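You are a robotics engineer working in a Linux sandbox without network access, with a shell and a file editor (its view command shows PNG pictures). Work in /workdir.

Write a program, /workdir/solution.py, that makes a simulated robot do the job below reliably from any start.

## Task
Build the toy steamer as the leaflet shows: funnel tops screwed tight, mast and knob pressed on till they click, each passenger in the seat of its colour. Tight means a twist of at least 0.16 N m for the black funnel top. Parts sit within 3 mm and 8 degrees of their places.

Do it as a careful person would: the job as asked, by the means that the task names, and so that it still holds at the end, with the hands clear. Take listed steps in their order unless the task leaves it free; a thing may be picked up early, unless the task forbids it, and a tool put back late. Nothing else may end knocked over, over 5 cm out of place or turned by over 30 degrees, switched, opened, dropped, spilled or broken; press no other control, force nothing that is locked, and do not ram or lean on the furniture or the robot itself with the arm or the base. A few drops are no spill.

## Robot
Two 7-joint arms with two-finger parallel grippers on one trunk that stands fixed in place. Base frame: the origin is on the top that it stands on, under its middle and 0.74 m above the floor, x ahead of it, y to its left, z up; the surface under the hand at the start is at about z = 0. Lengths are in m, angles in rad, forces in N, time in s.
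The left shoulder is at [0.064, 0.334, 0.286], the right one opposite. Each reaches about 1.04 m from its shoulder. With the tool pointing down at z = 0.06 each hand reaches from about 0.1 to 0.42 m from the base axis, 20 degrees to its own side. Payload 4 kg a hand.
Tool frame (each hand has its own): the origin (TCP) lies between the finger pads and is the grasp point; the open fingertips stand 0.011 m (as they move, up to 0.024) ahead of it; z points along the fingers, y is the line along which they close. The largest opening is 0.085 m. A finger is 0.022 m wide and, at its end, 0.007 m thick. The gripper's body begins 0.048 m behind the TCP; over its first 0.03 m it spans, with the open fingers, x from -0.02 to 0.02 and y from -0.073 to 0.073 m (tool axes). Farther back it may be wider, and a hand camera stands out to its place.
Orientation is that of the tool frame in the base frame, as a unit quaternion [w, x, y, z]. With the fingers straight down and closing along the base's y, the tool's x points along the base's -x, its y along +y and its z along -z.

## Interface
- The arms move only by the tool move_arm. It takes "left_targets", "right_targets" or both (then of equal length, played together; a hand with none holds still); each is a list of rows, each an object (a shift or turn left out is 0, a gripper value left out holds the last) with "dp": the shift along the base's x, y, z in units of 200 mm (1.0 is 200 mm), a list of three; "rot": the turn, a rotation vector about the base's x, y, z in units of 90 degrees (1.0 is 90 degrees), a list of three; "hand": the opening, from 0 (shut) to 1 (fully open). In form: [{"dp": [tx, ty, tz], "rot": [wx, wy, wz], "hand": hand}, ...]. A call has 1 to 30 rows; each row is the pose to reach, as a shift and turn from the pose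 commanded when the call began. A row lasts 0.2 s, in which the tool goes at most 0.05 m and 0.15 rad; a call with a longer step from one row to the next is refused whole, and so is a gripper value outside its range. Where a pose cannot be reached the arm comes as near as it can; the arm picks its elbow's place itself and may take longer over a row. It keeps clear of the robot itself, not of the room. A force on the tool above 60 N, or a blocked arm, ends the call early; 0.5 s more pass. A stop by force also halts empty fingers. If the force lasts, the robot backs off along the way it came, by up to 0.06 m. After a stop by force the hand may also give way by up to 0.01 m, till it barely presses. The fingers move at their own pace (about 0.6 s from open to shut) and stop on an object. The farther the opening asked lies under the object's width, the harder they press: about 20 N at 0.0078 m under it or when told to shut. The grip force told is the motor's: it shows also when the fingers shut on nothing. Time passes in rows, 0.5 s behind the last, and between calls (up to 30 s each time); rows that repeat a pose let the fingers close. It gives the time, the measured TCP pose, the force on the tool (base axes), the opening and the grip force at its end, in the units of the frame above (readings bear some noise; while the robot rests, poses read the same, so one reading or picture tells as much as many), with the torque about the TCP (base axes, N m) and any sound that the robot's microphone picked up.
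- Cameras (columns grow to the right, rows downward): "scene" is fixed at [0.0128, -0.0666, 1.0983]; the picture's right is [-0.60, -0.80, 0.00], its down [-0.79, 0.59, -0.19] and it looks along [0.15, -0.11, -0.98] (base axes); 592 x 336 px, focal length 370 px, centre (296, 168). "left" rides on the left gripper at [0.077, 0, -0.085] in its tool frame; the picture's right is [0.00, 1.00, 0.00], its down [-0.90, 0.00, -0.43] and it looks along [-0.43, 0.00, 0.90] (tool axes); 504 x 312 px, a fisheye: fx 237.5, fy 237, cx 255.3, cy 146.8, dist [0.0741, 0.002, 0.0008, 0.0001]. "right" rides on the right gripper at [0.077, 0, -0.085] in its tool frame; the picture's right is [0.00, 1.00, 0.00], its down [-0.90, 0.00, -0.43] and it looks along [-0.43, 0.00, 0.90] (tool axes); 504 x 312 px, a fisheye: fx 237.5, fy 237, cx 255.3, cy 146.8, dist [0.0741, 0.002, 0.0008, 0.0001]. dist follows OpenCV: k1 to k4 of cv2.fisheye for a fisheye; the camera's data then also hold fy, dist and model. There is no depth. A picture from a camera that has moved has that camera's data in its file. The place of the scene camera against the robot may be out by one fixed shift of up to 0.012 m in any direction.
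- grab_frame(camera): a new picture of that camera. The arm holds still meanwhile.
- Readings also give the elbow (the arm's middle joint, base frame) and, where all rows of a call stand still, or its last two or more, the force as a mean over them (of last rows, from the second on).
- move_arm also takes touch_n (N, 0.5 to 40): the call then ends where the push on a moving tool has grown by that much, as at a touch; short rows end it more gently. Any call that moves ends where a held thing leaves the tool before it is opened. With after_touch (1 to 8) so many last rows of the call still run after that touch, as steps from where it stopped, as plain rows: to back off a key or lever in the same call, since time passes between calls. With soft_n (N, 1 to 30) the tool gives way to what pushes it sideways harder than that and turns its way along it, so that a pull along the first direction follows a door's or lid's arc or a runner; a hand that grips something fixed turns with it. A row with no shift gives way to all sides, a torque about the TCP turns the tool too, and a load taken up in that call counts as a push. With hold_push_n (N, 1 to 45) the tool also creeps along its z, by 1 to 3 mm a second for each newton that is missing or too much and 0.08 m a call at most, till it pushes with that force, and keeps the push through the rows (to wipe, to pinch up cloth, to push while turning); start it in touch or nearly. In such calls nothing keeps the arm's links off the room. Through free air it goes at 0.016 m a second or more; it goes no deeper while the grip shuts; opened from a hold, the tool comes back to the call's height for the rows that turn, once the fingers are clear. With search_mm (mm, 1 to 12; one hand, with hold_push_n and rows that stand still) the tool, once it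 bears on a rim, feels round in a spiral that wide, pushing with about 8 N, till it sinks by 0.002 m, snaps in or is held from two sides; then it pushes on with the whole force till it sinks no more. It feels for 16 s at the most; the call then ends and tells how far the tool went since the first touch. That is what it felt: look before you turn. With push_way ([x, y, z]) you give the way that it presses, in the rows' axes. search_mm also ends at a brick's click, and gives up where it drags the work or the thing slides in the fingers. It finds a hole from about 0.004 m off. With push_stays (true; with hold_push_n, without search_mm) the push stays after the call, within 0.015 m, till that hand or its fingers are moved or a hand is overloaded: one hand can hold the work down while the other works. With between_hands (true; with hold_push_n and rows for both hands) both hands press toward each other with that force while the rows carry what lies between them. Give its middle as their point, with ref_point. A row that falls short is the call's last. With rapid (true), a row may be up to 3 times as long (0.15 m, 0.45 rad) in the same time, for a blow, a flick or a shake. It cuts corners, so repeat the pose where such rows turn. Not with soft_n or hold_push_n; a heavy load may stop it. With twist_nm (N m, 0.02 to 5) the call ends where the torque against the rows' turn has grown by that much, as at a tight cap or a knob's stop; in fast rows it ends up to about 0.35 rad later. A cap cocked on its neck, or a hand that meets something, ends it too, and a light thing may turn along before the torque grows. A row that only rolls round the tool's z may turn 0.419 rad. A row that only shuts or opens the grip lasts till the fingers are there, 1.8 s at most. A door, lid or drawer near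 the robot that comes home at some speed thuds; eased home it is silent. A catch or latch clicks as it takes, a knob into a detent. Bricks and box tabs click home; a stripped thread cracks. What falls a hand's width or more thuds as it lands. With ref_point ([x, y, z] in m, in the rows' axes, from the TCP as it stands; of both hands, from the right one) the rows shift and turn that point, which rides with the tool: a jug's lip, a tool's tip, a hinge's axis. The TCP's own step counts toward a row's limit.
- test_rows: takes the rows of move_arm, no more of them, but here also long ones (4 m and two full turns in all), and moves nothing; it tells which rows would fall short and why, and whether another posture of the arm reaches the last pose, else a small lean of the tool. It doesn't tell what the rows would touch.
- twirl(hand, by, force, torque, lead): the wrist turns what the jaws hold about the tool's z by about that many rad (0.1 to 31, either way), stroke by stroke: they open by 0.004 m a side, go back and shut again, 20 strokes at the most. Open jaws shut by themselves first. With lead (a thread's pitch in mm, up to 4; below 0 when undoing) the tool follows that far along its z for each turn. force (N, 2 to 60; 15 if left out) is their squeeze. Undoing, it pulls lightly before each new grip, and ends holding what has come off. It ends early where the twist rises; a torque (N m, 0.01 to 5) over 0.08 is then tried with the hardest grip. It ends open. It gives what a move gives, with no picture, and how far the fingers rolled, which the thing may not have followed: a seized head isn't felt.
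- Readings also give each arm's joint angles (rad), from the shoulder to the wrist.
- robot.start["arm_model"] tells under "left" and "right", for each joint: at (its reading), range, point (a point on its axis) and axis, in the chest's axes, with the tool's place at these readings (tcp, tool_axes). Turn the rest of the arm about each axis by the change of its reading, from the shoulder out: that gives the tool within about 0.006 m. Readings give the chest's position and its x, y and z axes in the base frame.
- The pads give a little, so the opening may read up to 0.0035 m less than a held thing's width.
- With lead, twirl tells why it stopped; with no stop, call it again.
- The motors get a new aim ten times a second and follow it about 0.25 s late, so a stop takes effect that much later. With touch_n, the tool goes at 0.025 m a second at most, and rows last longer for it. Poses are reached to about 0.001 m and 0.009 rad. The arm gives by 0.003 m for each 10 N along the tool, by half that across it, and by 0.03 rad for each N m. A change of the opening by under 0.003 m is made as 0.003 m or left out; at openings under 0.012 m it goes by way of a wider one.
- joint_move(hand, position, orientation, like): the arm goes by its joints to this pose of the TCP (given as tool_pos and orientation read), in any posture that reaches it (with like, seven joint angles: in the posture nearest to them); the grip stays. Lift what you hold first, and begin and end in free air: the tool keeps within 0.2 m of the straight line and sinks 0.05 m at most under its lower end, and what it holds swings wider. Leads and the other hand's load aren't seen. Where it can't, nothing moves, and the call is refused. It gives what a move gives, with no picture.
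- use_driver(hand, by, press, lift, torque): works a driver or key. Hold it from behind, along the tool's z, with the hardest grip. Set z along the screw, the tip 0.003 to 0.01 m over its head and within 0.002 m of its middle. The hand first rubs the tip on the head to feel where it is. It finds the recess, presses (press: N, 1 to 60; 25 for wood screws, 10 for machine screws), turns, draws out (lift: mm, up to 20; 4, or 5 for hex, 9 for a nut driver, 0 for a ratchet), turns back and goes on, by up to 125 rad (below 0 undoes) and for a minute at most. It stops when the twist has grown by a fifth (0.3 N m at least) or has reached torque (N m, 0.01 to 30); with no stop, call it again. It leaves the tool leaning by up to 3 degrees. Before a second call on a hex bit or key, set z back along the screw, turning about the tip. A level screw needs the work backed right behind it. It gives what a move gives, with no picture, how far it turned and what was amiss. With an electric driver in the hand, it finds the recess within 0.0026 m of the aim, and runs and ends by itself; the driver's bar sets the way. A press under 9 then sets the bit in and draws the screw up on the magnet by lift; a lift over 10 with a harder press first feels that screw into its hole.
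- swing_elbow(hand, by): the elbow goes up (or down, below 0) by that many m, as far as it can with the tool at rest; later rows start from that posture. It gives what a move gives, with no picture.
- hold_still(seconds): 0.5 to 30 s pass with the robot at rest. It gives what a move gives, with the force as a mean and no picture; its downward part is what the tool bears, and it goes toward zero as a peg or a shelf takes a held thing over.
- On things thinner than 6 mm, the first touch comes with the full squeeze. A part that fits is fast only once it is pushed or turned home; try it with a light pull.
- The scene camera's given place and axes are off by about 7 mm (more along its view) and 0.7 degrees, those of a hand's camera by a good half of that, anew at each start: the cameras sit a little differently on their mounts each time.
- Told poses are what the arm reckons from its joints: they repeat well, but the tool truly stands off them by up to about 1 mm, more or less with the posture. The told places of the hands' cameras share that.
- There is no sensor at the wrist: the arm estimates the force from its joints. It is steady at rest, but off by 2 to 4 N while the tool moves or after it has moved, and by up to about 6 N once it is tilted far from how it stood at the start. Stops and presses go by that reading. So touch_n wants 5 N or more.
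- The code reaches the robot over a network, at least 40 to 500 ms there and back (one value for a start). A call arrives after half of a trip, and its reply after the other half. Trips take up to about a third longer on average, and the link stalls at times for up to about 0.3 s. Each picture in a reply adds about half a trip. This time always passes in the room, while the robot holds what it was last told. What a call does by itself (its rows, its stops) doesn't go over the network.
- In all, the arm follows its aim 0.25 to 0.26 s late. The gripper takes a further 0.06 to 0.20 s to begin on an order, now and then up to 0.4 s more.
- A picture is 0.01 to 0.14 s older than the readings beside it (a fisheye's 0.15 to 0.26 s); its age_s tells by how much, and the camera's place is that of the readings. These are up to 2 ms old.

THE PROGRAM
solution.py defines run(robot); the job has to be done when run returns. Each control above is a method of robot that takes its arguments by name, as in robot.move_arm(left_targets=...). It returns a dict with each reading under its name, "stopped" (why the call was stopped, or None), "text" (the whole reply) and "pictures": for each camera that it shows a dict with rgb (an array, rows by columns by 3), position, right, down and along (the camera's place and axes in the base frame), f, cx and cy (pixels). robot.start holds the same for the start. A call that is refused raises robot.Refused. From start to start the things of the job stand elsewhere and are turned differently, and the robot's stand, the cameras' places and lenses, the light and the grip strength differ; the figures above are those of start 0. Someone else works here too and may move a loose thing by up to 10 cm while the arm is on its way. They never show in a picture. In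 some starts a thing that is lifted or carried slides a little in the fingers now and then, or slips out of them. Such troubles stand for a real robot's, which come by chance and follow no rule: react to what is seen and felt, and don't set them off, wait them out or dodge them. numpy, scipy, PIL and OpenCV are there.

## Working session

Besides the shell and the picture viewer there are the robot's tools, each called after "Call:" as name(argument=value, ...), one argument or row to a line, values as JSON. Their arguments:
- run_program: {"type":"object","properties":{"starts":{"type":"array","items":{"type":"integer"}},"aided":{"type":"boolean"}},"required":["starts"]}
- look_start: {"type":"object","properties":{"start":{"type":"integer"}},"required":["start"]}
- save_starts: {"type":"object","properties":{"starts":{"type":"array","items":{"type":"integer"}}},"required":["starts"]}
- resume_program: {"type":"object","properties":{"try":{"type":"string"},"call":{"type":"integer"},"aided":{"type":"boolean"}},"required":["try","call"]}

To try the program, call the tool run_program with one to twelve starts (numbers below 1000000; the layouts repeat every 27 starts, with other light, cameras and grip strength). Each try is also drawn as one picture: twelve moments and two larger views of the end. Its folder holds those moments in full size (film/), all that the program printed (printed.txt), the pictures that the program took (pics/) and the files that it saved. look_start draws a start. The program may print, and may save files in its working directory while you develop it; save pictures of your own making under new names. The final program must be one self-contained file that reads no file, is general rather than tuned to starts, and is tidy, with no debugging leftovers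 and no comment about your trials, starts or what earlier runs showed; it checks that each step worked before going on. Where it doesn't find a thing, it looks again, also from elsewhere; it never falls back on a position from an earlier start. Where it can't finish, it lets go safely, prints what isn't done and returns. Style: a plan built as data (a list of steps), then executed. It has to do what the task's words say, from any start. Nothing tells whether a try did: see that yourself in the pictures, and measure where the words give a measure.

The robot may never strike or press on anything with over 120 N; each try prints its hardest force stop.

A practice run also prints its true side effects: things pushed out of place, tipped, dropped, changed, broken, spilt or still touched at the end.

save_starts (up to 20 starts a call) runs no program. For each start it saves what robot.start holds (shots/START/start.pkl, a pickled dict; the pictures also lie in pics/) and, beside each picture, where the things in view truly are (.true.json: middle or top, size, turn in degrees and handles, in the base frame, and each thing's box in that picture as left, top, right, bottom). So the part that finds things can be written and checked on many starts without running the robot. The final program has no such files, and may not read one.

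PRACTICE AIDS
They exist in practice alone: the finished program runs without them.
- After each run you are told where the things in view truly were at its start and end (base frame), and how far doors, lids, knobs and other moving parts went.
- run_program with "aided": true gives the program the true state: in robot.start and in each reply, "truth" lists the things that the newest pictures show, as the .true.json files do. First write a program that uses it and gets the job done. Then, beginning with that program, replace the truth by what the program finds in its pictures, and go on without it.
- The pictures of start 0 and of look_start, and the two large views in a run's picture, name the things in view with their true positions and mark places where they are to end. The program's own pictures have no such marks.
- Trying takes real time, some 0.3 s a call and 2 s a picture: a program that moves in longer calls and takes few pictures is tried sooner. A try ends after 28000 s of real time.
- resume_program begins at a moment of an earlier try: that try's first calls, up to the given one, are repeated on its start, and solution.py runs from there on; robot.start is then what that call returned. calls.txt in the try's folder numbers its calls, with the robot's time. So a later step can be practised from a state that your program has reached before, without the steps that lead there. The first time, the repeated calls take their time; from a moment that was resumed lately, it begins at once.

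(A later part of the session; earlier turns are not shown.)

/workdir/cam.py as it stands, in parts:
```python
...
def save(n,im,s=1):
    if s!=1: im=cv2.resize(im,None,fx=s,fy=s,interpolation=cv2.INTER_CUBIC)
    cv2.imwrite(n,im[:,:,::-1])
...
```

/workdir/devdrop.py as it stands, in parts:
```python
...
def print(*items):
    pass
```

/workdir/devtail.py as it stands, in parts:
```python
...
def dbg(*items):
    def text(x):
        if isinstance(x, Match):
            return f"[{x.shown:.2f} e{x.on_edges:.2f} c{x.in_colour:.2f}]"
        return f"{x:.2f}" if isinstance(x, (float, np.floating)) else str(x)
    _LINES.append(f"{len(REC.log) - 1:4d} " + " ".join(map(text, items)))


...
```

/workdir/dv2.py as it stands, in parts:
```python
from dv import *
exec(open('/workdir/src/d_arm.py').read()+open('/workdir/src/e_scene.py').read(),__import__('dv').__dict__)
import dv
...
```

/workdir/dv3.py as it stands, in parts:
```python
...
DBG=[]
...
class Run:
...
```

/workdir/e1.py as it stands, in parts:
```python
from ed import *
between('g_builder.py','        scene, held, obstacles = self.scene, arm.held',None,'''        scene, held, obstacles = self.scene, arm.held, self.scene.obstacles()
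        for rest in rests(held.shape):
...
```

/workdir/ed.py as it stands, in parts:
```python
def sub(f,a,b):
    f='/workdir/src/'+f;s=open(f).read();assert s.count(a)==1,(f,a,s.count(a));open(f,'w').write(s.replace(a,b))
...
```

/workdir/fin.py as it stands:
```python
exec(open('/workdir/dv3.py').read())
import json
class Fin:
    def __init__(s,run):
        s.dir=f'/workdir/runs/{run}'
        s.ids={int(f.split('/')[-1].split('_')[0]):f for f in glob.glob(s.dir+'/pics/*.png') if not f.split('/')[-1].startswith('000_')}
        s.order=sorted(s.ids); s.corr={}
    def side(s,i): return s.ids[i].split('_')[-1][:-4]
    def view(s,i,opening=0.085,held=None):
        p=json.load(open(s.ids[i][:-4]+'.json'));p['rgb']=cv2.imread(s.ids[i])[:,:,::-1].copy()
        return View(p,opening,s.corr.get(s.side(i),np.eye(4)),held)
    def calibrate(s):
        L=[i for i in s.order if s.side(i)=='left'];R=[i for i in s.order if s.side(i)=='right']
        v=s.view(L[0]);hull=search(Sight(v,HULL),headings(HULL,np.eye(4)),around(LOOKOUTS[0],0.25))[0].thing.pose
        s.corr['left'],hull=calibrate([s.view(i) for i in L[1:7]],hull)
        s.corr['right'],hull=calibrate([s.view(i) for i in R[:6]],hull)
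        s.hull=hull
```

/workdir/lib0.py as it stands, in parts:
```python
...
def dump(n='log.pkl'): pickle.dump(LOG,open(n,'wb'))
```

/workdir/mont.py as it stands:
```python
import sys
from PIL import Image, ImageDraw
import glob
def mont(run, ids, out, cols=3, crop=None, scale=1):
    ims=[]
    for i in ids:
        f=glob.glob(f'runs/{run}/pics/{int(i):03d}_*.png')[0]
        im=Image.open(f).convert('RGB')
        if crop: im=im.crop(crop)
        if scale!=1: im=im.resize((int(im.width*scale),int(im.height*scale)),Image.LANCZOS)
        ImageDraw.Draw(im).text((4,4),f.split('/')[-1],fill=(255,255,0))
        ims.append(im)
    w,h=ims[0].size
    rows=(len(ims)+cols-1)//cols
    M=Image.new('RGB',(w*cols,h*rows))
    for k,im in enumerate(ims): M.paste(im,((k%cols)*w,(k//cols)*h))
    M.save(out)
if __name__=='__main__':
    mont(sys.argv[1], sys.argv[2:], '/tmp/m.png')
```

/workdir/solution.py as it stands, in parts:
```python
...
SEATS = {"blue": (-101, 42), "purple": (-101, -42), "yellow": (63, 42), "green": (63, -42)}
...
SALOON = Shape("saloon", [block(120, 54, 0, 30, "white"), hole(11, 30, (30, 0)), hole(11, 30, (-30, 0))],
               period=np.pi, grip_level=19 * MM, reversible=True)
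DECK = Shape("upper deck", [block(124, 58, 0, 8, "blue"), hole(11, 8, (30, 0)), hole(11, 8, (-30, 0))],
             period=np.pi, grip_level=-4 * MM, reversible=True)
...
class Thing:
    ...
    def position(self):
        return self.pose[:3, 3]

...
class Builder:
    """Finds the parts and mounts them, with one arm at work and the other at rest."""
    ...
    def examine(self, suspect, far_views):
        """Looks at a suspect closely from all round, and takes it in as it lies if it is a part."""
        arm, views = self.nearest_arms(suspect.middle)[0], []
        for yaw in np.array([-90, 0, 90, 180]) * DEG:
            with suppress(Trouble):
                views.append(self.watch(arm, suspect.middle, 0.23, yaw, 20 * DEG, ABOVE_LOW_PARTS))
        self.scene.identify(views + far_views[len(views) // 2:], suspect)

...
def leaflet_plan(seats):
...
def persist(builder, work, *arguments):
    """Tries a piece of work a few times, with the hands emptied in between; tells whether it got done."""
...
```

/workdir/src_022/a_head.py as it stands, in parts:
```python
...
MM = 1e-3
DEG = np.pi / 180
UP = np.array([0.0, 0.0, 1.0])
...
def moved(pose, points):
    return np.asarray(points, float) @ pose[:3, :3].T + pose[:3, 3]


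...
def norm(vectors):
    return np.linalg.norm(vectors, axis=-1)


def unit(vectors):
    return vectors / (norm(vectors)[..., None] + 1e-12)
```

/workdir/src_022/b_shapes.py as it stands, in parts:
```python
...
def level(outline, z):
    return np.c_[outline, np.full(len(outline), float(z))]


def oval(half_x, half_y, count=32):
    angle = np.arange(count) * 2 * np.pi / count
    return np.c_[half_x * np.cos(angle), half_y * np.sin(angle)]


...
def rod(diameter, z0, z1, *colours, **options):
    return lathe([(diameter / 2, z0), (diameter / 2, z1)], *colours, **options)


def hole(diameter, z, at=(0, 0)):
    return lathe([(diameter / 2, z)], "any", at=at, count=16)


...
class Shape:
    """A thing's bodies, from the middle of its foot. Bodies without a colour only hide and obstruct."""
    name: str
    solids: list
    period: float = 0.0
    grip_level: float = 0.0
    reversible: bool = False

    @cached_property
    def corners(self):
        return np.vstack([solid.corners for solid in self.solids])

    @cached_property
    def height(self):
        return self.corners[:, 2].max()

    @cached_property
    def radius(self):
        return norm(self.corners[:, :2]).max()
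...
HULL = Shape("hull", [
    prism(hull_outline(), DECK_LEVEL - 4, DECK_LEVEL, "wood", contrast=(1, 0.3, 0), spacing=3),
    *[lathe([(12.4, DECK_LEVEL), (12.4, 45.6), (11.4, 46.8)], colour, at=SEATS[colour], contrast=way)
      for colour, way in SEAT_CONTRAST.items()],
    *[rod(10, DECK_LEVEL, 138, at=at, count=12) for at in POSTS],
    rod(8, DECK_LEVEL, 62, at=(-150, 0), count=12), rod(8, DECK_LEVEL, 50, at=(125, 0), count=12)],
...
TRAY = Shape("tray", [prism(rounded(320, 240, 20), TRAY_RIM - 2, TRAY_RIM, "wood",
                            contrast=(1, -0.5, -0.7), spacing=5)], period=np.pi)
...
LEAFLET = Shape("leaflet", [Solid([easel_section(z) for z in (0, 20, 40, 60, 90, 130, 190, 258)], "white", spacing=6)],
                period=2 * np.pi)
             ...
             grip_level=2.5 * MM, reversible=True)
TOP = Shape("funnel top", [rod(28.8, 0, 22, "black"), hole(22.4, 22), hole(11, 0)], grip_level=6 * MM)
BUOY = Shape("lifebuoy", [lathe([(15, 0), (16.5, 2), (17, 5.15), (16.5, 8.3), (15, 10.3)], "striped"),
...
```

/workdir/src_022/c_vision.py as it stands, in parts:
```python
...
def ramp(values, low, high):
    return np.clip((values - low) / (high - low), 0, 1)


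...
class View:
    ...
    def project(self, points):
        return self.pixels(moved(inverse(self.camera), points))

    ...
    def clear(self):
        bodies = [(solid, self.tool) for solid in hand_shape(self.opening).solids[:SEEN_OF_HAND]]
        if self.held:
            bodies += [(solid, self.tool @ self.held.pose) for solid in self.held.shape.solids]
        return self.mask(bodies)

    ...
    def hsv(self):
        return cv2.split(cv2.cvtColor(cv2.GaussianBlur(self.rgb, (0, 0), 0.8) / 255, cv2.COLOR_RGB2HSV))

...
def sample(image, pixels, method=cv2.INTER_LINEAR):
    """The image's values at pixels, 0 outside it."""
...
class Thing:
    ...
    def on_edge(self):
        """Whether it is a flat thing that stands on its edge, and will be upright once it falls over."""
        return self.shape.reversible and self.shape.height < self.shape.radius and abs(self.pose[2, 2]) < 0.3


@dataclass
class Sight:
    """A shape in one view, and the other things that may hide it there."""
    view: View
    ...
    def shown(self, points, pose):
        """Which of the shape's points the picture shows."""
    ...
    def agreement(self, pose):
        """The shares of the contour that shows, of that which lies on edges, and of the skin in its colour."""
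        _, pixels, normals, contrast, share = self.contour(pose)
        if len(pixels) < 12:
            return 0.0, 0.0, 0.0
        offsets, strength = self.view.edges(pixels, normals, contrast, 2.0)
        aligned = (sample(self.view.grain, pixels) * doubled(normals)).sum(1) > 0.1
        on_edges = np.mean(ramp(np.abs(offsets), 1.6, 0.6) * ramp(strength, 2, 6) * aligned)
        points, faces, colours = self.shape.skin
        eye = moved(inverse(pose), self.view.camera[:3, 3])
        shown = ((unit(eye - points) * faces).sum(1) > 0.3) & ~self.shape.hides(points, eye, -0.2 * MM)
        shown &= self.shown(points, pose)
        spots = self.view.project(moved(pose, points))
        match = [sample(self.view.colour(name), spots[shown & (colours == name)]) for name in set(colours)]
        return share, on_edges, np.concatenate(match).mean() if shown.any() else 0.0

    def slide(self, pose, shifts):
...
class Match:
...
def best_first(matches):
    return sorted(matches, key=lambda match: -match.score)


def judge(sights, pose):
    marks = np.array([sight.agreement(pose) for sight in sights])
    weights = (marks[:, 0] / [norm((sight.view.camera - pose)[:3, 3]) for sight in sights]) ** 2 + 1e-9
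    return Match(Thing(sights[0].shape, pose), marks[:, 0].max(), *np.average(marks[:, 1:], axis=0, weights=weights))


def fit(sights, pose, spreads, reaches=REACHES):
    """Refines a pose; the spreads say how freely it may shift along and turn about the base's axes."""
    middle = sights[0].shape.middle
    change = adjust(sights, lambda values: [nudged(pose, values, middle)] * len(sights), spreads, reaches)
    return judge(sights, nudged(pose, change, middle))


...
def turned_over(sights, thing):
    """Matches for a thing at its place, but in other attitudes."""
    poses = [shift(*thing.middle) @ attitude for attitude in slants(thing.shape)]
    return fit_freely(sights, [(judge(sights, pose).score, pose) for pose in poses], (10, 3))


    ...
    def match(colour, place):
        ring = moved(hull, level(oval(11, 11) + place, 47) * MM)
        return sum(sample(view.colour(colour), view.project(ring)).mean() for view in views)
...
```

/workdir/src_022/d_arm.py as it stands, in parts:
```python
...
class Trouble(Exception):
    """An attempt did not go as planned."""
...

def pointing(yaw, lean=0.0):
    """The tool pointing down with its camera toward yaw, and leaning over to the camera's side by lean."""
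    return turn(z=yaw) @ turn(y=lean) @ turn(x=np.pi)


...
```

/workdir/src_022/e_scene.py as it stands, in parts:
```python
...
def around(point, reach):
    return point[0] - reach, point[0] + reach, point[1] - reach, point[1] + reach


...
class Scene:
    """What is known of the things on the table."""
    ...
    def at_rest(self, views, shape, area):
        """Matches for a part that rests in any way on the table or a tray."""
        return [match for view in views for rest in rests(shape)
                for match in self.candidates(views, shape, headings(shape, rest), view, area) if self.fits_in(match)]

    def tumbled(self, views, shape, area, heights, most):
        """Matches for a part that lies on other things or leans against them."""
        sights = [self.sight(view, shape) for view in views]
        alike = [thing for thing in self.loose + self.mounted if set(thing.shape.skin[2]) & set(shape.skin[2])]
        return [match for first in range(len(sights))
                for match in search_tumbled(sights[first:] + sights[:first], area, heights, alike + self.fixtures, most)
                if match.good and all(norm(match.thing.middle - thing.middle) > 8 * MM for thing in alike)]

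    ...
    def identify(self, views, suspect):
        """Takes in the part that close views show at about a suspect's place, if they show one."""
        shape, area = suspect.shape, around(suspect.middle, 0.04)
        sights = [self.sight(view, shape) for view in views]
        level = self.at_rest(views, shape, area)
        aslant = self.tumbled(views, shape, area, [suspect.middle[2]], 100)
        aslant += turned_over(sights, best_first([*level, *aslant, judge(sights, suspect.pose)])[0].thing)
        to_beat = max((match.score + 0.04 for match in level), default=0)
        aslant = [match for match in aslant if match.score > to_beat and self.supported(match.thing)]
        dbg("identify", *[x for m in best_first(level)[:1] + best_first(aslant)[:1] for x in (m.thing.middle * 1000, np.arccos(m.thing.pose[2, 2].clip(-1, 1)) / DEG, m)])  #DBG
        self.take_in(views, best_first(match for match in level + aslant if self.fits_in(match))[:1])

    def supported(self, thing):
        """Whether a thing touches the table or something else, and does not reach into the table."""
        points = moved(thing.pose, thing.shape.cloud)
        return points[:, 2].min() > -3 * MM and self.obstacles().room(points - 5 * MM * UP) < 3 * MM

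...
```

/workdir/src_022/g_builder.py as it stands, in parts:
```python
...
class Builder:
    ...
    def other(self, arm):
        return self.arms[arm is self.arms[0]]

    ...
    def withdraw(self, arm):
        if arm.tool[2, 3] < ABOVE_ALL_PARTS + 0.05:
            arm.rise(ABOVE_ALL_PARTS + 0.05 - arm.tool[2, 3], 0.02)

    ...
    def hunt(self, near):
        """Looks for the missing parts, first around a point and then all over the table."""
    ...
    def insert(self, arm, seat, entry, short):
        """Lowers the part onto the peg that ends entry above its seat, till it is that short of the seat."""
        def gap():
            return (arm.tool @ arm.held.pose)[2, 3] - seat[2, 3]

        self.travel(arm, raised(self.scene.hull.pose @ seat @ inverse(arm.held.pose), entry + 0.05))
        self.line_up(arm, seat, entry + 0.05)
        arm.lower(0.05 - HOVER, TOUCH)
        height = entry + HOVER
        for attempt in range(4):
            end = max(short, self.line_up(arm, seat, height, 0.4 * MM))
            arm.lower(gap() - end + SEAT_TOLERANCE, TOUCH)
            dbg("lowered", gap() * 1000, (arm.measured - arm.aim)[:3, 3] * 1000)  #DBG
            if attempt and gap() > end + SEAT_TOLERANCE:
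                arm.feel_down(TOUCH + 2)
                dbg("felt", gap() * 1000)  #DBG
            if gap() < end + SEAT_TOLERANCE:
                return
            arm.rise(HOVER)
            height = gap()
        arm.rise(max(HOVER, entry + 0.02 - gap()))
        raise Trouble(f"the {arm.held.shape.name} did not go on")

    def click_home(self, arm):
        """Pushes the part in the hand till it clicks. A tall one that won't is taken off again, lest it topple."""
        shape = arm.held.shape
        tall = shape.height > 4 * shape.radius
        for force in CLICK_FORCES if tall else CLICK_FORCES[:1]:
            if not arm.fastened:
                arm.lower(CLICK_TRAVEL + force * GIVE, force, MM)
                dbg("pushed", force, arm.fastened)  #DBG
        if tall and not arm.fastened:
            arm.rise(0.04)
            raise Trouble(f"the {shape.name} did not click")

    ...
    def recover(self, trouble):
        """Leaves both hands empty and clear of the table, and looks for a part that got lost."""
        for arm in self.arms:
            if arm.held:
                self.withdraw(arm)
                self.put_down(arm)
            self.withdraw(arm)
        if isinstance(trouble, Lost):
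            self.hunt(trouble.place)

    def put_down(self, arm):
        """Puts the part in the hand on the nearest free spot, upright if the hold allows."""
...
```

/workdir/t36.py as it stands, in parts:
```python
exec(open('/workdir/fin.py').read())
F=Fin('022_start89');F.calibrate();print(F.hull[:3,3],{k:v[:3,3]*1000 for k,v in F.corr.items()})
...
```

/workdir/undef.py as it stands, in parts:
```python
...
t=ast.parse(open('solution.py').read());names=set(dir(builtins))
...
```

View /workdir/v/a.png

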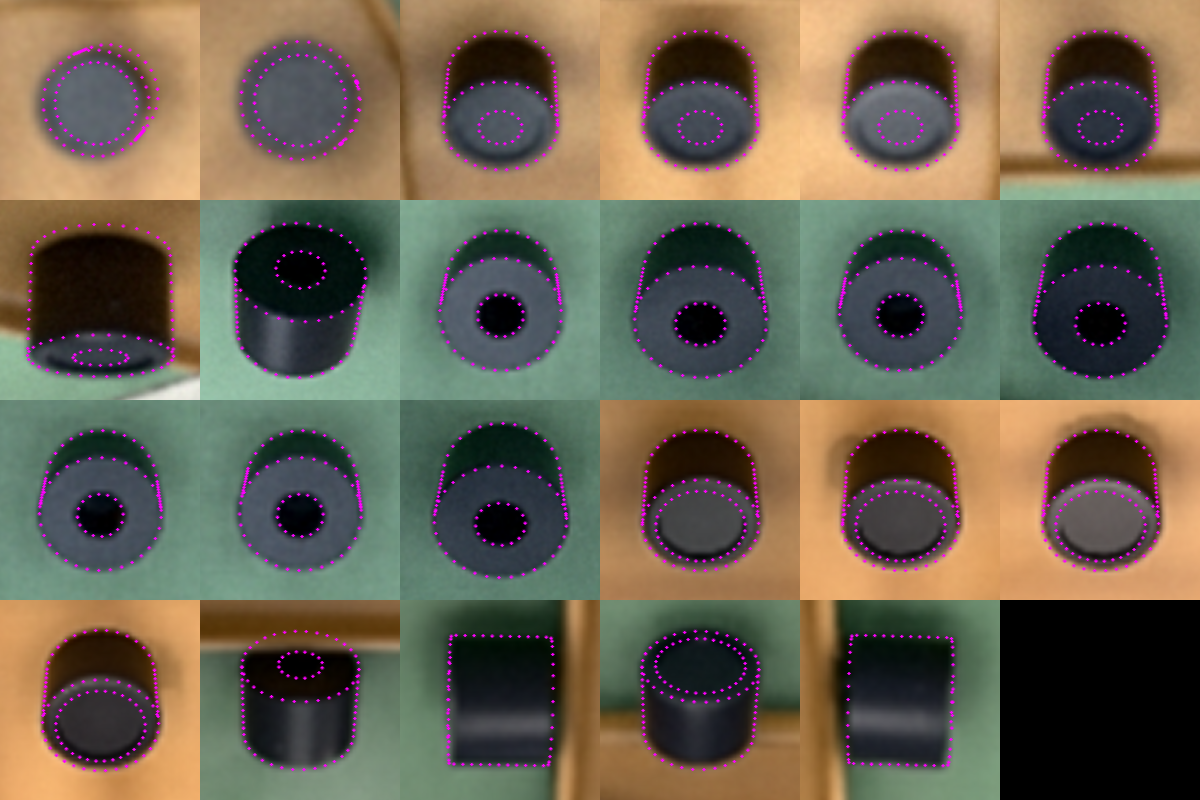

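```bash
cd /workdir && cat > /tmp/e.py <<'EOF'
from ed import *
sub('b_shapes.py','''    reversible: bool = False

    @cached_property
    def corners''','''    reversible: bool = False
    bore: float = 0.0

    @cached_property
    def corners''')
sub('b_shapes.py','''TOP = Shape("funnel top", [rod(28.8, 0, 22, "black"), hole(22.4, 22), hole(11, 0)], grip_level=6 * MM)''',
'''TOP = Shape("funnel top", [rod(28.8, 0, 22, "black"), hole(22.4, 22), hole(11, 0)], grip_level=6 * MM, bore=11 * MM)''')
sub('c_vision.py','''        return share, on_edges, np.concatenate(match).mean() if shown.any() else 0.0
''','''        in_colour = np.concatenate(match).mean() if shown.any() else 0.0
        return share, on_edges, in_colour * (1 - 0.5 * self.wrong_end(pose, eye)) if self.shape.bore else in_colour

    def wrong_end(self, pose, eye):
        """How clearly the end that faces the eye belies the pose, from 0 to 1: only the foot has the dark bore."""
        at_foot = eye[2] < 0
        end = 0.0 if at_foot else self.shape.height
        rings = [level(oval(radius, radius, 12), end) for radius in self.shape.bore * np.array([0.23, 0.77])]
        if abs(unit(eye - end * UP)[2]) < 0.4 or not self.shown(np.vstack(rings), pose).all():
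            return 0.0
        middle, face = (sample(self.view.hsv[2], self.view.project(moved(pose, ring))).mean() + 0.01 for ring in rings)
        return abs(at_foot - ramp(middle / face, 0.7, 0.4))
''')
sub('d_arm.py','''def pointing(yaw, lean=0.0):''','''class Misfit(Trouble):
    """A part would not go on: it may not be the way round that it was taken to be."""


def pointing(yaw, lean=0.0):''')
sub('g_builder.py','''raise Trouble(f"the {arm.held.shape.name} did not go on")''','''raise Misfit(f"the {arm.held.shape.name} did not go on")''')
sub('g_builder.py','''raise Trouble(f"the {shape.name} did not click")''','''raise Misfit(f"the {shape.name} did not click")''')
sub('g_builder.py','''        """Leaves both hands empty and clear of the table, and looks for a part that got lost."""
        for arm in self.arms:
            if arm.held:
                self.withdraw(arm)
                self.put_down(arm)
            self.withdraw(arm)
        if isinstance(trouble, Lost):
            self.hunt(trouble.place)
''','''        """Leaves both hands empty and clear of the table, and looks anew for a part that got lost or did not fit."""
        place = trouble.place if isinstance(trouble, Lost) else None
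        for arm in self.arms:
            if arm.held:
                self.withdraw(arm)
                self.put_down(arm)
                if isinstance(trouble, Misfit):
                    place = self.scene.loose.pop().position
            self.withdraw(arm)
        if place is not None:
            self.hunt(place)
''')
EOF
python /tmp/e.py && python t36.py && python t38.py
```

```text
[ 0.31 -0.17  0.  ] {'left': array([ 2.3 , -0.07, -3.42]), 'right': array([ 4.86, -2.61, -5.02])}
[ 468.8  -447.68   16.  ] 1.0 [1.00 e0.83 c1.00]
[ 468.2  -446.66   16.  ] 1.0 [1.00 e0.66 c0.94] 1.2217204938925907
[ 468.2  -446.66   16.  ] 1.0 [1.00 e0.66 c0.94] 1.2217204938925907
[ 468.21 -446.66   16.  ] 1.0 [1.00 e0.65 c0.94] 1.2172174803228868
[ 468.21 -446.64   16.  ] 1.0 [1.00 e0.65 c0.94] 1.2164848505185066
[ 468.23 -446.66   16.  ] 1.0 [1.00 e0.65 c0.94] 1.2143861809937004
[ 468.21 -446.64   16.  ] 1.0 [1.00 e0.65 c0.94] 1.2136737031396998Traceback (most recent call last):
  File "/workdir/t36.py", line 9, in <module>
    up=[m for m in best_first(lv) if m.thing.pose[2,2]>.9][0];dn=[m for m in best_first(lv) if m.thing.pose[2,2]<-.9][0]
                                                                 ~~~~~~~~~~~~~~~~~~~~~~~~~~~~~~~~~~~~~~~~~~~~~~~~~~~~^^^
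IndexError: list index out of range
```

```bash
cd /workdir && python t38.py | cut -c1-150
cat > devexam.py <<'EOF'


# ---- dev only: record the close views of each part
def _plain_run(robot):
    builder = Builder(robot, [step.part for step in leaflet_plan(SEATS)])
    persist(builder, builder.survey)
    builder.scene.identify = lambda views, suspect: None
    done = set()
    for thing in sorted(builder.scene.loose, key=lambda thing: -thing.position[1]):
        if thing.shape not in done and thing.shape not in (SALOON, DECK):
            done.add(thing.shape)
            dbg("EXAM", thing.shape.name, "|", *[f"{x:.5f}" for x in thing.pose[:3].ravel()])
            builder.examine(thing, [])
    dbg("EXAM end")
    import pickle
    names = {shape: shape.name for shape in builder.scene.parts}
    pickle.dump({"hull": builder.scene.hull.pose, "trays": [t.pose for t in builder.scene.trays],
                 "fixtures": [t.pose for t in builder.scene.fixtures],
                 "loose": [(t.shape.name, t.pose) for t in builder.scene.loose]}, open("scene.pkl", "wb"))
EOF
cat src/*.py devtail.py devexam.py > solution.py; python undef.py
```

```text
440 [ 469.04 -448.55   16.  ] 1.0 [1.00 e0.79 c1.00] [('head', 0.98, 108, 108)]
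443 [ 468.98 -447.52   16.  ] 1.0 [1.00 e0.84 c1.00] [('head', 1.0, 96, 95)]
448 [ 467.72 -447.2    16.  ] 1.0 [1.00 e0.70 c0.99] [('head', 0.77, 96, 84)]
453 [ 468.89 -447.25   16.  ] 1.0 [1.00 e0.77 c0.96] [('head', 0.77, 85, 77)]
458 [ 468.59 -446.23   16.  ] 1.0 [1.00 e0.71 c0.99] [('head', 0.77, 109, 99)]
463 [ 466.48 -446.05   16.  ] 1.0 [1.00 e0.68 c0.91] [('head', 0.77, 63, 58)]
468 none
472 [ 464.79 -447.28   16.  ] -1.0 [1.00 e0.67 c0.97] []
494 none
498 [415.77 -79.38  14.4 ] 0.0 [1.00 e0.89 c1.00] [('foot', 0.75, 1, 17)]
521 [420.88 -74.14  11.  ] -1.0 [1.00 e0.94 c0.89] [('foot', 0.92, 4, 105)]
525 [420.18 -74.41  11.  ] -1.0 [1.00 e0.91 c0.55] [('foot', 0.84, 3, 80)]
582 [ 200.48 -114.64   11.  ] -1.0 [1.00 e0.90 c0.58] [('foot', 0.92, 8, 85)]
586 [ 200.35 -114.68   11.  ] -1.0 [1.00 e0.88 c1.00] [('foot', 0.85, 1, 46)]
643 [ 199.98 -115.04   11.  ] -1.0 [1.00 e0.91 c0.72] [('foot', 0.93, 9, 93)]
703 [ 200.28 -115.28   11.  ] -1.0 [1.00 e0.94 c0.74] [('foot', 0.93, 10, 96)]
708 [ 200.25 -115.35   11.  ] -1.0 [1.00 e0.90 c0.59] [('foot', 0.85, 3, 69)]
021_start39 [ 368.91 -459.43   16.  ] 1.0 [1.00 e0.81 c0.96] [[('head', 0.78, 72, 62)], [('head', 0.78, 69, 60)], [('head', 0.78, 98, 86)], [('head', 
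021_start43 [ 416.68 -360.26   14.4 ] 0.0 [1.00 e0.80 c0.94] [[('foot', 0.6, 2, 33)], [], [('head', 0.61, 28, 26)], []]
undefined set()
unused {'__getattr__'}
attrs? set()
```

Call:
run_program(
  starts=[89,16,7,13,22,25],
  aided=true,
)

```text
start 89: the program ran to its end; ended at 689 s after 235 calls; force stops 0; side effects: none; picture: runs/023_start89/film.png
truly, at the start (base frame, m): toy steamer hull middle [0.306, -0.165, 0.069], turned -88.0 degrees; orange lifeboat middle [0.292, 0.207, 0.013], turned -90.0 degrees; orange lifeboat middle [0.292, 0.124, 0.013], turned -90.0 degrees; white saloon block middle [0.455, 0.195, 0.02], turned -90.0 degrees; blue upper deck middle [0.37, 0.195, 0.017], turned -90.0 degrees; tall wheelhouse middle [0.452, -0.423, 0.032], turned -90.0 degrees; low yellow cabin middle [0.292, 0.277, 0.019], turned -90.0 degrees; red funnel middle [0.199, 0.265, 0.022], turned -7.0 degrees; white funnel band middle [0.378, -0.423, 0.011], turned -90.0 degrees; red funnel middle [0.072, 0.225, 0.017], turned -118.0 degrees; white funnel band middle [0.304, -0.423, 0.011], turned -90.0 degrees; green lookout basket middle [0.378, -0.567, 0.013], turned -90.0 degrees; green peg passenger middle [0.304, -0.567, 0.03], turned -90.0 degrees; yellow peg passenger middle [0.23, -0.423, 0.03], turned -90.0 degrees; purple peg passenger middle [0.23, -0.495, 0.03], turned -90.0 degrees; blue peg passenger middle [0.23, -0.567, 0.03], turned -90.0 degrees
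truly, at the end (base frame, m): toy steamer hull middle [0.306, -0.165, 0.069], turned -88.0 degrees; orange lifeboat middle [0.292, 0.207, 0.013], turned -90.0 degrees; orange lifeboat middle [0.292, 0.124, 0.013], turned -90.0 degrees; white saloon block middle [0.455, 0.195, 0.02], turned -90.0 degrees; blue upper deck middle [0.37, 0.195, 0.017], turned -90.0 degrees; tall wheelhouse middle [0.452, -0.423, 0.032], turned -90.0 degrees; low yellow cabin middle [0.292, 0.277, 0.019], turned -90.0 degrees; red funnel middle [0.199, 0.265, 0.022], turned -7.0 degrees; white funnel band middle [0.378, -0.423, 0.011], turned -90.0 degrees; red funnel middle [0.072, 0.225, 0.017], turned -118.0 degrees; white funnel band middle [0.304, -0.423, 0.011], turned -90.0 degrees; green lookout basket middle [0.378, -0.567, 0.013], turned -90.0 degrees; green peg passenger middle [0.304, -0.567, 0.03], turned -90.0 degrees; yellow peg passenger middle [0.23, -0.423, 0.03], turned -90.0 degrees; purple peg passenger middle [0.23, -0.495, 0.03], turned -90.0 degrees; blue peg passenger middle [0.23, -0.567, 0.03], turned -90.0 degrees
236 calls, 587 s, cpu 44 s

start 16: the program ran to its end; ended at 546 s after 211 calls; force stops 0; side effects: none; picture: runs/023_start16/film.png
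truly, at the start (base frame, m): toy steamer hull middle [0.3, -0.15, 0.069], turned -90.0 degrees; orange lifeboat middle [0.292, 0.207, 0.013], turned -90.0 degrees; orange lifeboat middle [0.292, 0.124, 0.013], turned -90.0 degrees; white saloon block middle [0.455, 0.195, 0.02], turned -90.0 degrees; blue upper deck middle [0.37, 0.195, 0.017], turned -90.0 degrees; tall wheelhouse middle [0.452, -0.423, 0.032], turned -90.0 degrees; low yellow cabin middle [0.292, 0.277, 0.019], turned -90.0 degrees; red funnel middle [0.225, 0.267, 0.022], turned -90.0 degrees; white funnel band middle [0.378, -0.423, 0.011], turned -90.0 degrees; red funnel middle [0.225, 0.195, 0.022], turned -90.0 degrees; white funnel band middle [0.304, -0.423, 0.011], turned -90.0 degrees; green lookout basket middle [0.378, -0.567, 0.013], turned -90.0 degrees; green peg passenger middle [0.304, -0.567, 0.03], turned -90.0 degrees; yellow peg passenger middle [0.23, -0.423, 0.03], turned -90.0 degrees; purple peg passenger middle [0.23, -0.495, 0.03], turned -90.0 degrees; blue peg passenger middle [0.23, -0.567, 0.03], turned -90.0 degrees
truly, at the end (base frame, m): toy steamer hull middle [0.3, -0.15, 0.069], turned -90.0 degrees; orange lifeboat middle [0.292, 0.207, 0.013], turned -90.0 degrees; orange lifeboat middle [0.292, 0.124, 0.013], turned -90.0 degrees; white saloon block middle [0.455, 0.195, 0.02], turned -90.0 degrees; blue upper deck middle [0.37, 0.195, 0.017], turned -90.0 degrees; tall wheelhouse middle [0.452, -0.423, 0.032], turned -90.0 degrees; low yellow cabin middle [0.292, 0.277, 0.019], turned -90.0 degrees; red funnel middle [0.225, 0.267, 0.022], turned -90.0 degrees; white funnel band middle [0.378, -0.423, 0.011], turned -90.0 degrees; red funnel middle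 [0.225, 0.195, 0.022], turned -90.0 degrees; white funnel band middle [0.304, -0.423, 0.011], turned -90.0 degrees; green lookout basket middle [0.378, -0.567, 0.013], turned -90.0 degrees; green peg passenger middle [0.304, -0.567, 0.03], turned -90.0 degrees; yellow peg passenger middle [0.23, -0.423, 0.03], turned -90.0 degrees; purple peg passenger middle [0.23, -0.495, 0.03], turned -90.0 degrees; blue peg passenger middle [0.23, -0.567, 0.03], turned -90.0 degrees
212 calls, 514 s, cpu 40 s

start 7: the program ran to its end; ended at 604 s after 225 calls; force stops 0; side effects: none; picture: runs/023_start7/film.png
truly, at the start (base frame, m): toy steamer hull middle [0.3, -0.1, 0.069], turned -90.0 degrees; orange lifeboat middle [0.292, 0.257, 0.013], turned -90.0 degrees; orange lifeboat middle [0.292, 0.174, 0.013], turned -90.0 degrees; white saloon block middle [0.455, 0.245, 0.02], turned -90.0 degrees; blue upper deck middle [0.37, 0.245, 0.017], turned -90.0 degrees; tall wheelhouse middle [0.452, -0.373, 0.032], turned -90.0 degrees; low yellow cabin middle [0.292, 0.327, 0.019], turned -90.0 degrees; red funnel middle [0.211, 0.346, 0.022], turned 78.0 degrees; white funnel band middle [0.378, -0.373, 0.011], turned -90.0 degrees; red funnel middle [0.225, 0.245, 0.022], turned -90.0 degrees; white funnel band middle [0.304, -0.373, 0.011], turned -90.0 degrees; green lookout basket middle [0.378, -0.517, 0.013], turned -90.0 degrees; green peg passenger middle [0.304, -0.517, 0.03], turned -90.0 degrees; yellow peg passenger middle [0.23, -0.373, 0.03], turned -90.0 degrees; purple peg passenger middle [0.23, -0.445, 0.03], turned -90.0 degrees; blue peg passenger middle [0.23, -0.517, 0.03], turned -90.0 degrees
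truly, at the end (base frame, m): toy steamer hull middle [0.3, -0.1, 0.069], turned -90.0 degrees; orange lifeboat middle [0.292, 0.257, 0.013], turned -90.0 degrees; orange lifeboat middle [0.292, 0.174, 0.013], turned -90.0 degrees; white saloon block middle [0.455, 0.245, 0.02], turned -90.0 degrees; blue upper deck middle [0.37, 0.245, 0.017], turned -90.0 degrees; tall wheelhouse middle [0.452, -0.373, 0.032], turned -90.0 degrees; low yellow cabin middle [0.292, 0.327, 0.019], turned -90.0 degrees; red funnel middle [0.211, 0.346, 0.022], turned 78.0 degrees; white funnel band middle [0.378, -0.373, 0.011], turned -90.0 degrees; red funnel middle [0.225, 0.245, 0.022], turned -90.0 degrees; white funnel band middle [0.304, -0.373, 0.011], turned -90.0 degrees; green lookout basket middle [0.378, -0.517, 0.013], turned -90.0 degrees; green peg passenger middle [0.304, -0.517, 0.03], turned -90.0 degrees; yellow peg passenger middle [0.23, -0.373, 0.03], turned -90.0 degrees; purple peg passenger middle [0.23, -0.445, 0.03], turned -90.0 degrees; blue peg passenger middle [0.23, -0.517, 0.03], turned -90.0 degrees
226 calls, 557 s, cpu 40 s

start 13: the program ran to its end; ended at 566 s after 223 calls; force stops 0; side effects: none; picture: runs/023_start13/film.png
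truly, at the start (base frame, m): toy steamer hull middle [0.313, -0.161, 0.069], turned -92.0 degrees; orange lifeboat middle [0.292, 0.207, 0.013], turned -90.0 degrees; orange lifeboat middle [0.292, 0.124, 0.013], turned -90.0 degrees; white saloon block middle [0.455, 0.195, 0.02], turned -90.0 degrees; blue upper deck middle [0.37, 0.195, 0.017], turned -90.0 degrees; tall wheelhouse middle [0.452, -0.423, 0.032], turned -90.0 degrees; low yellow cabin middle [0.292, 0.277, 0.019], turned -90.0 degrees; red funnel middle [0.205, 0.278, 0.022], turned -87.0 degrees; white funnel band middle [0.378, -0.423, 0.011], turned -90.0 degrees; red funnel middle [0.225, 0.195, 0.022], turned -90.0 degrees; white funnel band middle [0.304, -0.423, 0.011], turned -90.0 degrees; green lookout basket middle [0.378, -0.567, 0.013], turned -90.0 degrees; green peg passenger middle [0.304, -0.567, 0.03], turned -90.0 degrees; yellow peg passenger middle [0.23, -0.423, 0.03], turned -90.0 degrees; purple peg passenger middle [0.23, -0.495, 0.03], turned -90.0 degrees; blue peg passenger middle [0.23, -0.567, 0.03], turned -90.0 degrees
truly, at the end (base frame, m): toy steamer hull middle [0.313, -0.161, 0.069], turned -92.0 degrees; orange lifeboat middle [0.292, 0.207, 0.013], turned -90.0 degrees; orange lifeboat middle [0.292, 0.124, 0.013], turned -90.0 degrees; white saloon block middle [0.455, 0.195, 0.02], turned -90.0 degrees; blue upper deck middle [0.37, 0.195, 0.017], turned -90.0 degrees; tall wheelhouse middle [0.452, -0.423, 0.032], turned -90.0 degrees; low yellow cabin middle [0.292, 0.277, 0.019], turned -90.0 degrees; red funnel middle [0.205, 0.278, 0.022], turned -87.0 degrees; white funnel band middle [0.378, -0.423, 0.011], turned -90.0 degrees; red funnel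 middle [0.225, 0.195, 0.022], turned -90.0 degrees; white funnel band middle [0.304, -0.423, 0.011], turned -90.0 degrees; green lookout basket middle [0.378, -0.567, 0.013], turned -90.0 degrees; green peg passenger middle [0.304, -0.567, 0.03], turned -90.0 degrees; yellow peg passenger middle [0.23, -0.423, 0.03], turned -90.0 degrees; purple peg passenger middle [0.23, -0.495, 0.03], turned -90.0 degrees; blue peg passenger middle [0.23, -0.567, 0.03], turned -90.0 degrees
224 calls, 525 s, cpu 39 s

start 22: the program ran to its end; ended at 582 s after 223 calls; force stops 0; side effects: none; picture: runs/023_start22/film.png
truly, at the start (base frame, m): toy steamer hull middle [0.3, -0.15, 0.069], turned -90.0 degrees; orange lifeboat middle [0.292, 0.207, 0.013], turned -90.0 degrees; orange lifeboat middle [0.292, 0.124, 0.013], turned -90.0 degrees; white saloon block middle [0.455, 0.195, 0.02], turned -90.0 degrees; blue upper deck middle [0.37, 0.195, 0.017], turned -90.0 degrees; tall wheelhouse middle [0.452, -0.423, 0.032], turned -90.0 degrees; low yellow cabin middle [0.292, 0.277, 0.019], turned -90.0 degrees; red funnel middle [0.213, 0.294, 0.022], turned -148.0 degrees; white funnel band middle [0.378, -0.423, 0.011], turned -90.0 degrees; red funnel middle [0.225, 0.195, 0.022], turned -90.0 degrees; white funnel band middle [0.304, -0.423, 0.011], turned -90.0 degrees; green lookout basket middle [0.378, -0.567, 0.013], turned -90.0 degrees; green peg passenger middle [0.304, -0.567, 0.03], turned -90.0 degrees; yellow peg passenger middle [0.23, -0.423, 0.03], turned -90.0 degrees; purple peg passenger middle [0.23, -0.495, 0.03], turned -90.0 degrees; blue peg passenger middle [0.23, -0.567, 0.03], turned -90.0 degrees
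truly, at the end (base frame, m): toy steamer hull middle [0.3, -0.15, 0.069], turned -90.0 degrees; orange lifeboat middle [0.292, 0.207, 0.013], turned -90.0 degrees; orange lifeboat middle [0.292, 0.124, 0.013], turned -90.0 degrees; white saloon block middle [0.455, 0.195, 0.02], turned -90.0 degrees; blue upper deck middle [0.37, 0.195, 0.017], turned -90.0 degrees; tall wheelhouse middle [0.452, -0.423, 0.032], turned -90.0 degrees; low yellow cabin middle [0.292, 0.277, 0.019], turned -90.0 degrees; red funnel middle [0.213, 0.294, 0.022], turned -148.0 degrees; white funnel band middle [0.378, -0.423, 0.011], turned -90.0 degrees; red funnel middle [0.225, 0.195, 0.022], turned -90.0 degrees; white funnel band middle [0.304, -0.423, 0.011], turned -90.0 degrees; green lookout basket middle [0.378, -0.567, 0.013], turned -90.0 degrees; green peg passenger middle [0.304, -0.567, 0.03], turned -90.0 degrees; yellow peg passenger middle [0.23, -0.423, 0.03], turned -90.0 degrees; purple peg passenger middle [0.23, -0.495, 0.03], turned -90.0 degrees; blue peg passenger middle [0.23, -0.567, 0.03], turned -90.0 degrees
224 calls, 537 s, cpu 40 s

start 25: the program ran to its end; ended at 544 s after 223 calls; force stops 0; side effects: none; picture: runs/023_start25/film.png
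truly, at the start (base frame, m): toy steamer hull middle [0.3, -0.15, 0.069], turned -90.0 degrees; orange lifeboat middle [0.292, 0.207, 0.013], turned -90.0 degrees; orange lifeboat middle [0.292, 0.124, 0.013], turned -90.0 degrees; white saloon block middle [0.455, 0.195, 0.02], turned -90.0 degrees; blue upper deck middle [0.37, 0.195, 0.017], turned -90.0 degrees; tall wheelhouse middle [0.452, -0.423, 0.032], turned -90.0 degrees; low yellow cabin middle [0.292, 0.277, 0.019], turned -90.0 degrees; red funnel middle [0.225, 0.267, 0.022], turned -90.0 degrees; white funnel band middle [0.378, -0.423, 0.011], turned -90.0 degrees; red funnel middle [0.225, 0.195, 0.022], turned -90.0 degrees; white funnel band middle [0.304, -0.423, 0.011], turned -90.0 degrees; green lookout basket middle [0.378, -0.567, 0.013], turned -90.0 degrees; green peg passenger middle [0.304, -0.567, 0.03], turned -90.0 degrees; yellow peg passenger middle [0.23, -0.423, 0.03], turned -90.0 degrees; purple peg passenger middle [0.23, -0.495, 0.03], turned -90.0 degrees; blue peg passenger middle [0.23, -0.567, 0.03], turned -90.0 degrees
truly, at the end (base frame, m): toy steamer hull middle [0.3, -0.15, 0.069], turned -90.0 degrees; orange lifeboat middle [0.292, 0.207, 0.013], turned -90.0 degrees; orange lifeboat middle [0.292, 0.124, 0.013], turned -90.0 degrees; white saloon block middle [0.455, 0.195, 0.02], turned -90.0 degrees; blue upper deck middle [0.37, 0.195, 0.017], turned -90.0 degrees; tall wheelhouse middle [0.452, -0.423, 0.032], turned -90.0 degrees; low yellow cabin middle [0.292, 0.277, 0.019], turned -90.0 degrees; red funnel middle [0.225, 0.267, 0.022], turned -90.0 degrees; white funnel band middle [0.378, -0.423, 0.011], turned -90.0 degrees; red funnel middle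 [0.225, 0.195, 0.022], turned -90.0 degrees; white funnel band middle [0.304, -0.423, 0.011], turned -90.0 degrees; green lookout basket middle [0.378, -0.567, 0.013], turned -90.0 degrees; green peg passenger middle [0.304, -0.567, 0.03], turned -90.0 degrees; yellow peg passenger middle [0.23, -0.423, 0.03], turned -90.0 degrees; purple peg passenger middle [0.23, -0.495, 0.03], turned -90.0 degrees; blue peg passenger middle [0.23, -0.567, 0.03], turned -90.0 degrees
224 calls, 505 s, cpu 41 s
```

```bash
cd /workdir
cat > t39.py <<'EOF'
import os;os.environ['OMP_NUM_THREADS']=os.environ['OPENBLAS_NUM_THREADS']='1'
exec(open('/workdir/dv3.py').read())
cv2.setNumThreads(1)
from multiprocessing import Pool
PARTS=[s.part for s in leaflet_plan(SEATS)];BY={s.name:s for s in PARTS}
def cases(run):
    R=Run(run);ex=[(int(l.split()[0]),l) for l in R.dbg if 'EXAM' in l]
    return [(run,k) for k in range(len(ex)-1)]
def load(run,k,blur):
    R=Run(run);ex=[(int(l.split()[0]),l) for l in R.dbg if 'EXAM' in l]
    (a,l),(b,_)=ex[k],ex[k+1]
    name=l.split('EXAM ')[1].split(' |')[0];pose=np.eye(4);pose[:3]=np.array(l.split('|')[1].split(),float).reshape(3,4)
    D=pickle.load(open(R.dir+'/scene.pkl','rb'))
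    S=Scene([(0.064,0.334),(0.064,-0.334)],PARTS);S.hull=Thing(HULL,D['hull']);S.trays=[Thing(TRAY,p) for p in D['trays']]
    S.fixtures+=[Thing(LEAFLET,p) for p in D['fixtures'][3:]]
    S.loose=[Thing(BY[n],p) for n,p in D['loose'] if norm((p-pose)[:3,3])>1e-3]
    vs=[R.view(i) for i in R.frames if a<i<=b]
    if blur:
        for v in vs: v.rgb=cv2.GaussianBlur(v.rgb,(0,0),blur)
    return S,vs,Thing(BY[name],pose)
def one(arg):
    run,k,blur=arg
    S,vs,t=load(run,k,blur)
    if len(vs)<2: return f"{run} {t.shape.name} views {len(vs)}"
    lv=S.at_rest(vs,t.shape,around(t.middle,0.04))
    up=max([m.score for m in lv if m.thing.upright],default=0);ot=max([(m.score,round(m.thing.pose[2,2],1)) for m in lv if not m.thing.upright],default=(0,0))
    n=len(S.loose);DBG.clear();S.identify(vs,t)
    got=S.loose[n:] 
    d=[x for x in DBG if x[0]=='identify'][0]
    res='MISSED' if not got else 'ok' if got[0].upright and norm(got[0].middle-t.middle)<3*MM else f'WRONG tilt {np.arccos(got[0].pose[2,2].clip(-1,1))/DEG:.0f} d {norm(got[0].middle-t.middle)*1000:.1f}'
    return f"{t.shape.name:17s} {run[4:]:8s} b{blur} v{len(vs)} up {up:.2f} other {ot[0]:.2f}@{ot[1]} margin {up-ot[0]:.2f} {res}"+(f" aslant {d[-2]:.0f} {d[-1].score:.2f}" if len(d)>4 else '')
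if __name__=='__main__':
    args=[(r,k,b) for run in sorted(glob.glob('runs/023_*')) for r,k in cases(run.split('/')[-1]) for b in (0,1.0)]
    with Pool(os.cpu_count()) as P: out=P.map(one,args,1)
    open('/tmp/t39.txt','w').write('\n'.join(sorted(out)))
    print(len(out))
    for l in sorted(out):
        if ' ok' not in l or float(l.split('margin ')[1].split()[0])<0.08: print(l)
EOF
nproc; time python t39.py
```

```text
2
Still running in the background as job /tmp/bash_jobs.1000/afe644effa05 (pid 10661).
```

```bash
ps aux | grep t39 | head -5; cat /tmp/bash_jobs.1000/afe644effa05/stdout
```

```text
agent    11197  0.0  0.0   4320  2672 ?        S    03:03   0:00 grep t39
2
```

```bash
cat /tmp/bash_jobs.1000/afe644effa05/stdout | cut -c1-130
```

```text
2
168
023_start16 lifebuoy views 0
023_start16 lifebuoy views 0
basket            start25  b0 v4 up 1.43 other 1.05@-1.0 margin 0.38 WRONG tilt 1 d 0.8 aslant 1 1.47
cabin             start25  b0 v4 up 1.31 other 0.00@0 margin 1.31 WRONG tilt 1 d 0.7 aslant 1 1.35
lifeboat          start13  b0 v4 up 1.40 other 0.00@0 margin 1.40 WRONG tilt 1 d 0.9 aslant 1 1.47
lifeboat          start13  b1.0 v4 up 1.39 other 0.00@0 margin 1.39 WRONG tilt 1 d 0.8 aslant 1 1.44
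lifeboat          start16  b0 v4 up 1.42 other 0.00@0 margin 1.42 WRONG tilt 1 d 0.9 aslant 1 1.49
```

```bash
cd /workdir && cat > /tmp/e.py <<'EOF'
from ed import *
sub('e_scene.py','''        level = self.at_rest(views, shape, area)
        aslant = self.tumbled(views, shape, area, [suspect.middle[2]], 100)
        aslant += turned_over(sights, best_first([*level, *aslant, judge(sights, suspect.pose)])[0].thing)
        to_beat = max((match.score + 0.04 for match in level), default=0)
        aslant = [match for match in aslant if match.score > to_beat and self.supported(match.thing)]
''','''        level = best_first(self.at_rest(views, shape, area))[:1]
        aslant = self.tumbled(views, shape, area, [suspect.middle[2]], 100)
        aslant += turned_over(sights, best_first([*level, *aslant, judge(sights, suspect.pose)])[0].thing)
        aslant = [match for match in aslant if self.supported(match.thing)
                  and all(match.score > other.score + 0.04 and not match.thing.lies_like(other.thing) for other in level)]
''')
sub('c_vision.py','''        return self.shape.reversible and self.shape.height < self.shape.radius and abs(self.pose[2, 2]) < 0.3
''','''        return self.shape.reversible and self.shape.height < self.shape.radius and abs(self.pose[2, 2]) < 0.3

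    def lies_like(self, other):
        """Whether the two differ in place and slant by no more than a fit may be off."""
        return norm(self.middle - other.middle) < 2 * MM and norm(self.pose[:3, 2] - other.pose[:3, 2]) < 4 * DEG
''')
EOF
python /tmp/e.py; awk 'length>120 && !/#DBG/' src/*.py
for r in 75 78; do ls runs/022_start$r/pics | grep png | sort -n | tail -34 | tr '\n' ' '; echo; done
```

```text
                  and all(match.score > other.score + 0.04 and not match.thing.lies_like(other.thing) for other in level)]
608_right.png 612_right.png 619_right.png 623_right.png 627_right.png 631_right.png 637_right.png 641_right.png 647_right.png 653_right.png 657_right.png 662_right.png 668_right.png 672_right.png 678_right.png 682_right.png 686_right.png 690_right.png 698_right.png 701_right.png 706_right.png 711_right.png 716_right.png 721_right.png 725_right.png 729_right.png 733_right.png 738_right.png 748_left.png 752_left.png 756_left.png 762_left.png 766_left.png 772_left.png 
581_right.png 585_right.png 589_right.png 595_right.png 600_right.png 604_right.png 608_right.png 614_right.png 618_right.png 624_right.png 630_right.png 634_right.png 639_right.png 645_right.png 649_right.png 655_right.png 659_right.png 663_right.png 667_right.png 677_left.png 680_left.png 684_left.png 689_left.png 694_left.png 701_left.png 705_left.png 709_left.png 717_left.png 726_left.png 731_left.png 735_left.png 741_left.png 745_left.png 751_left.png 
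```

```bash
cd /workdir && cat > /tmp/e.py <<'EOF'
from ed import *
sub('e_scene.py','''        aslant = [match for match in aslant if self.supported(match.thing)
                  and all(match.score > other.score + 0.04 and not match.thing.lies_like(other.thing) for other in level)]
''','''        aslant = [match for match in aslant if self.supported(match.thing)
                  and all(match.score > one.score + 0.04 and not match.thing.lies_like(one.thing) for one in level)]
''')
EOF
python /tmp/e.py; python - <<'EOF'
from mont import mont
from PIL import Image
mont('022_start75',[686,690,698,701,721,733],'/tmp/a.png',3,scale=.8)
mont('022_start78',[659,663,667,677,689,709],'/tmp/b.png',3,scale=.8)
a,b=Image.open('/tmp/a.png'),Image.open('/tmp/b.png');M=Image.new('RGB',(a.width,a.height*2));M.paste(a,(0,0));M.paste(b,(0,a.height));M.save('/tmp/m.png')
EOF
```

```text
(no output)
```

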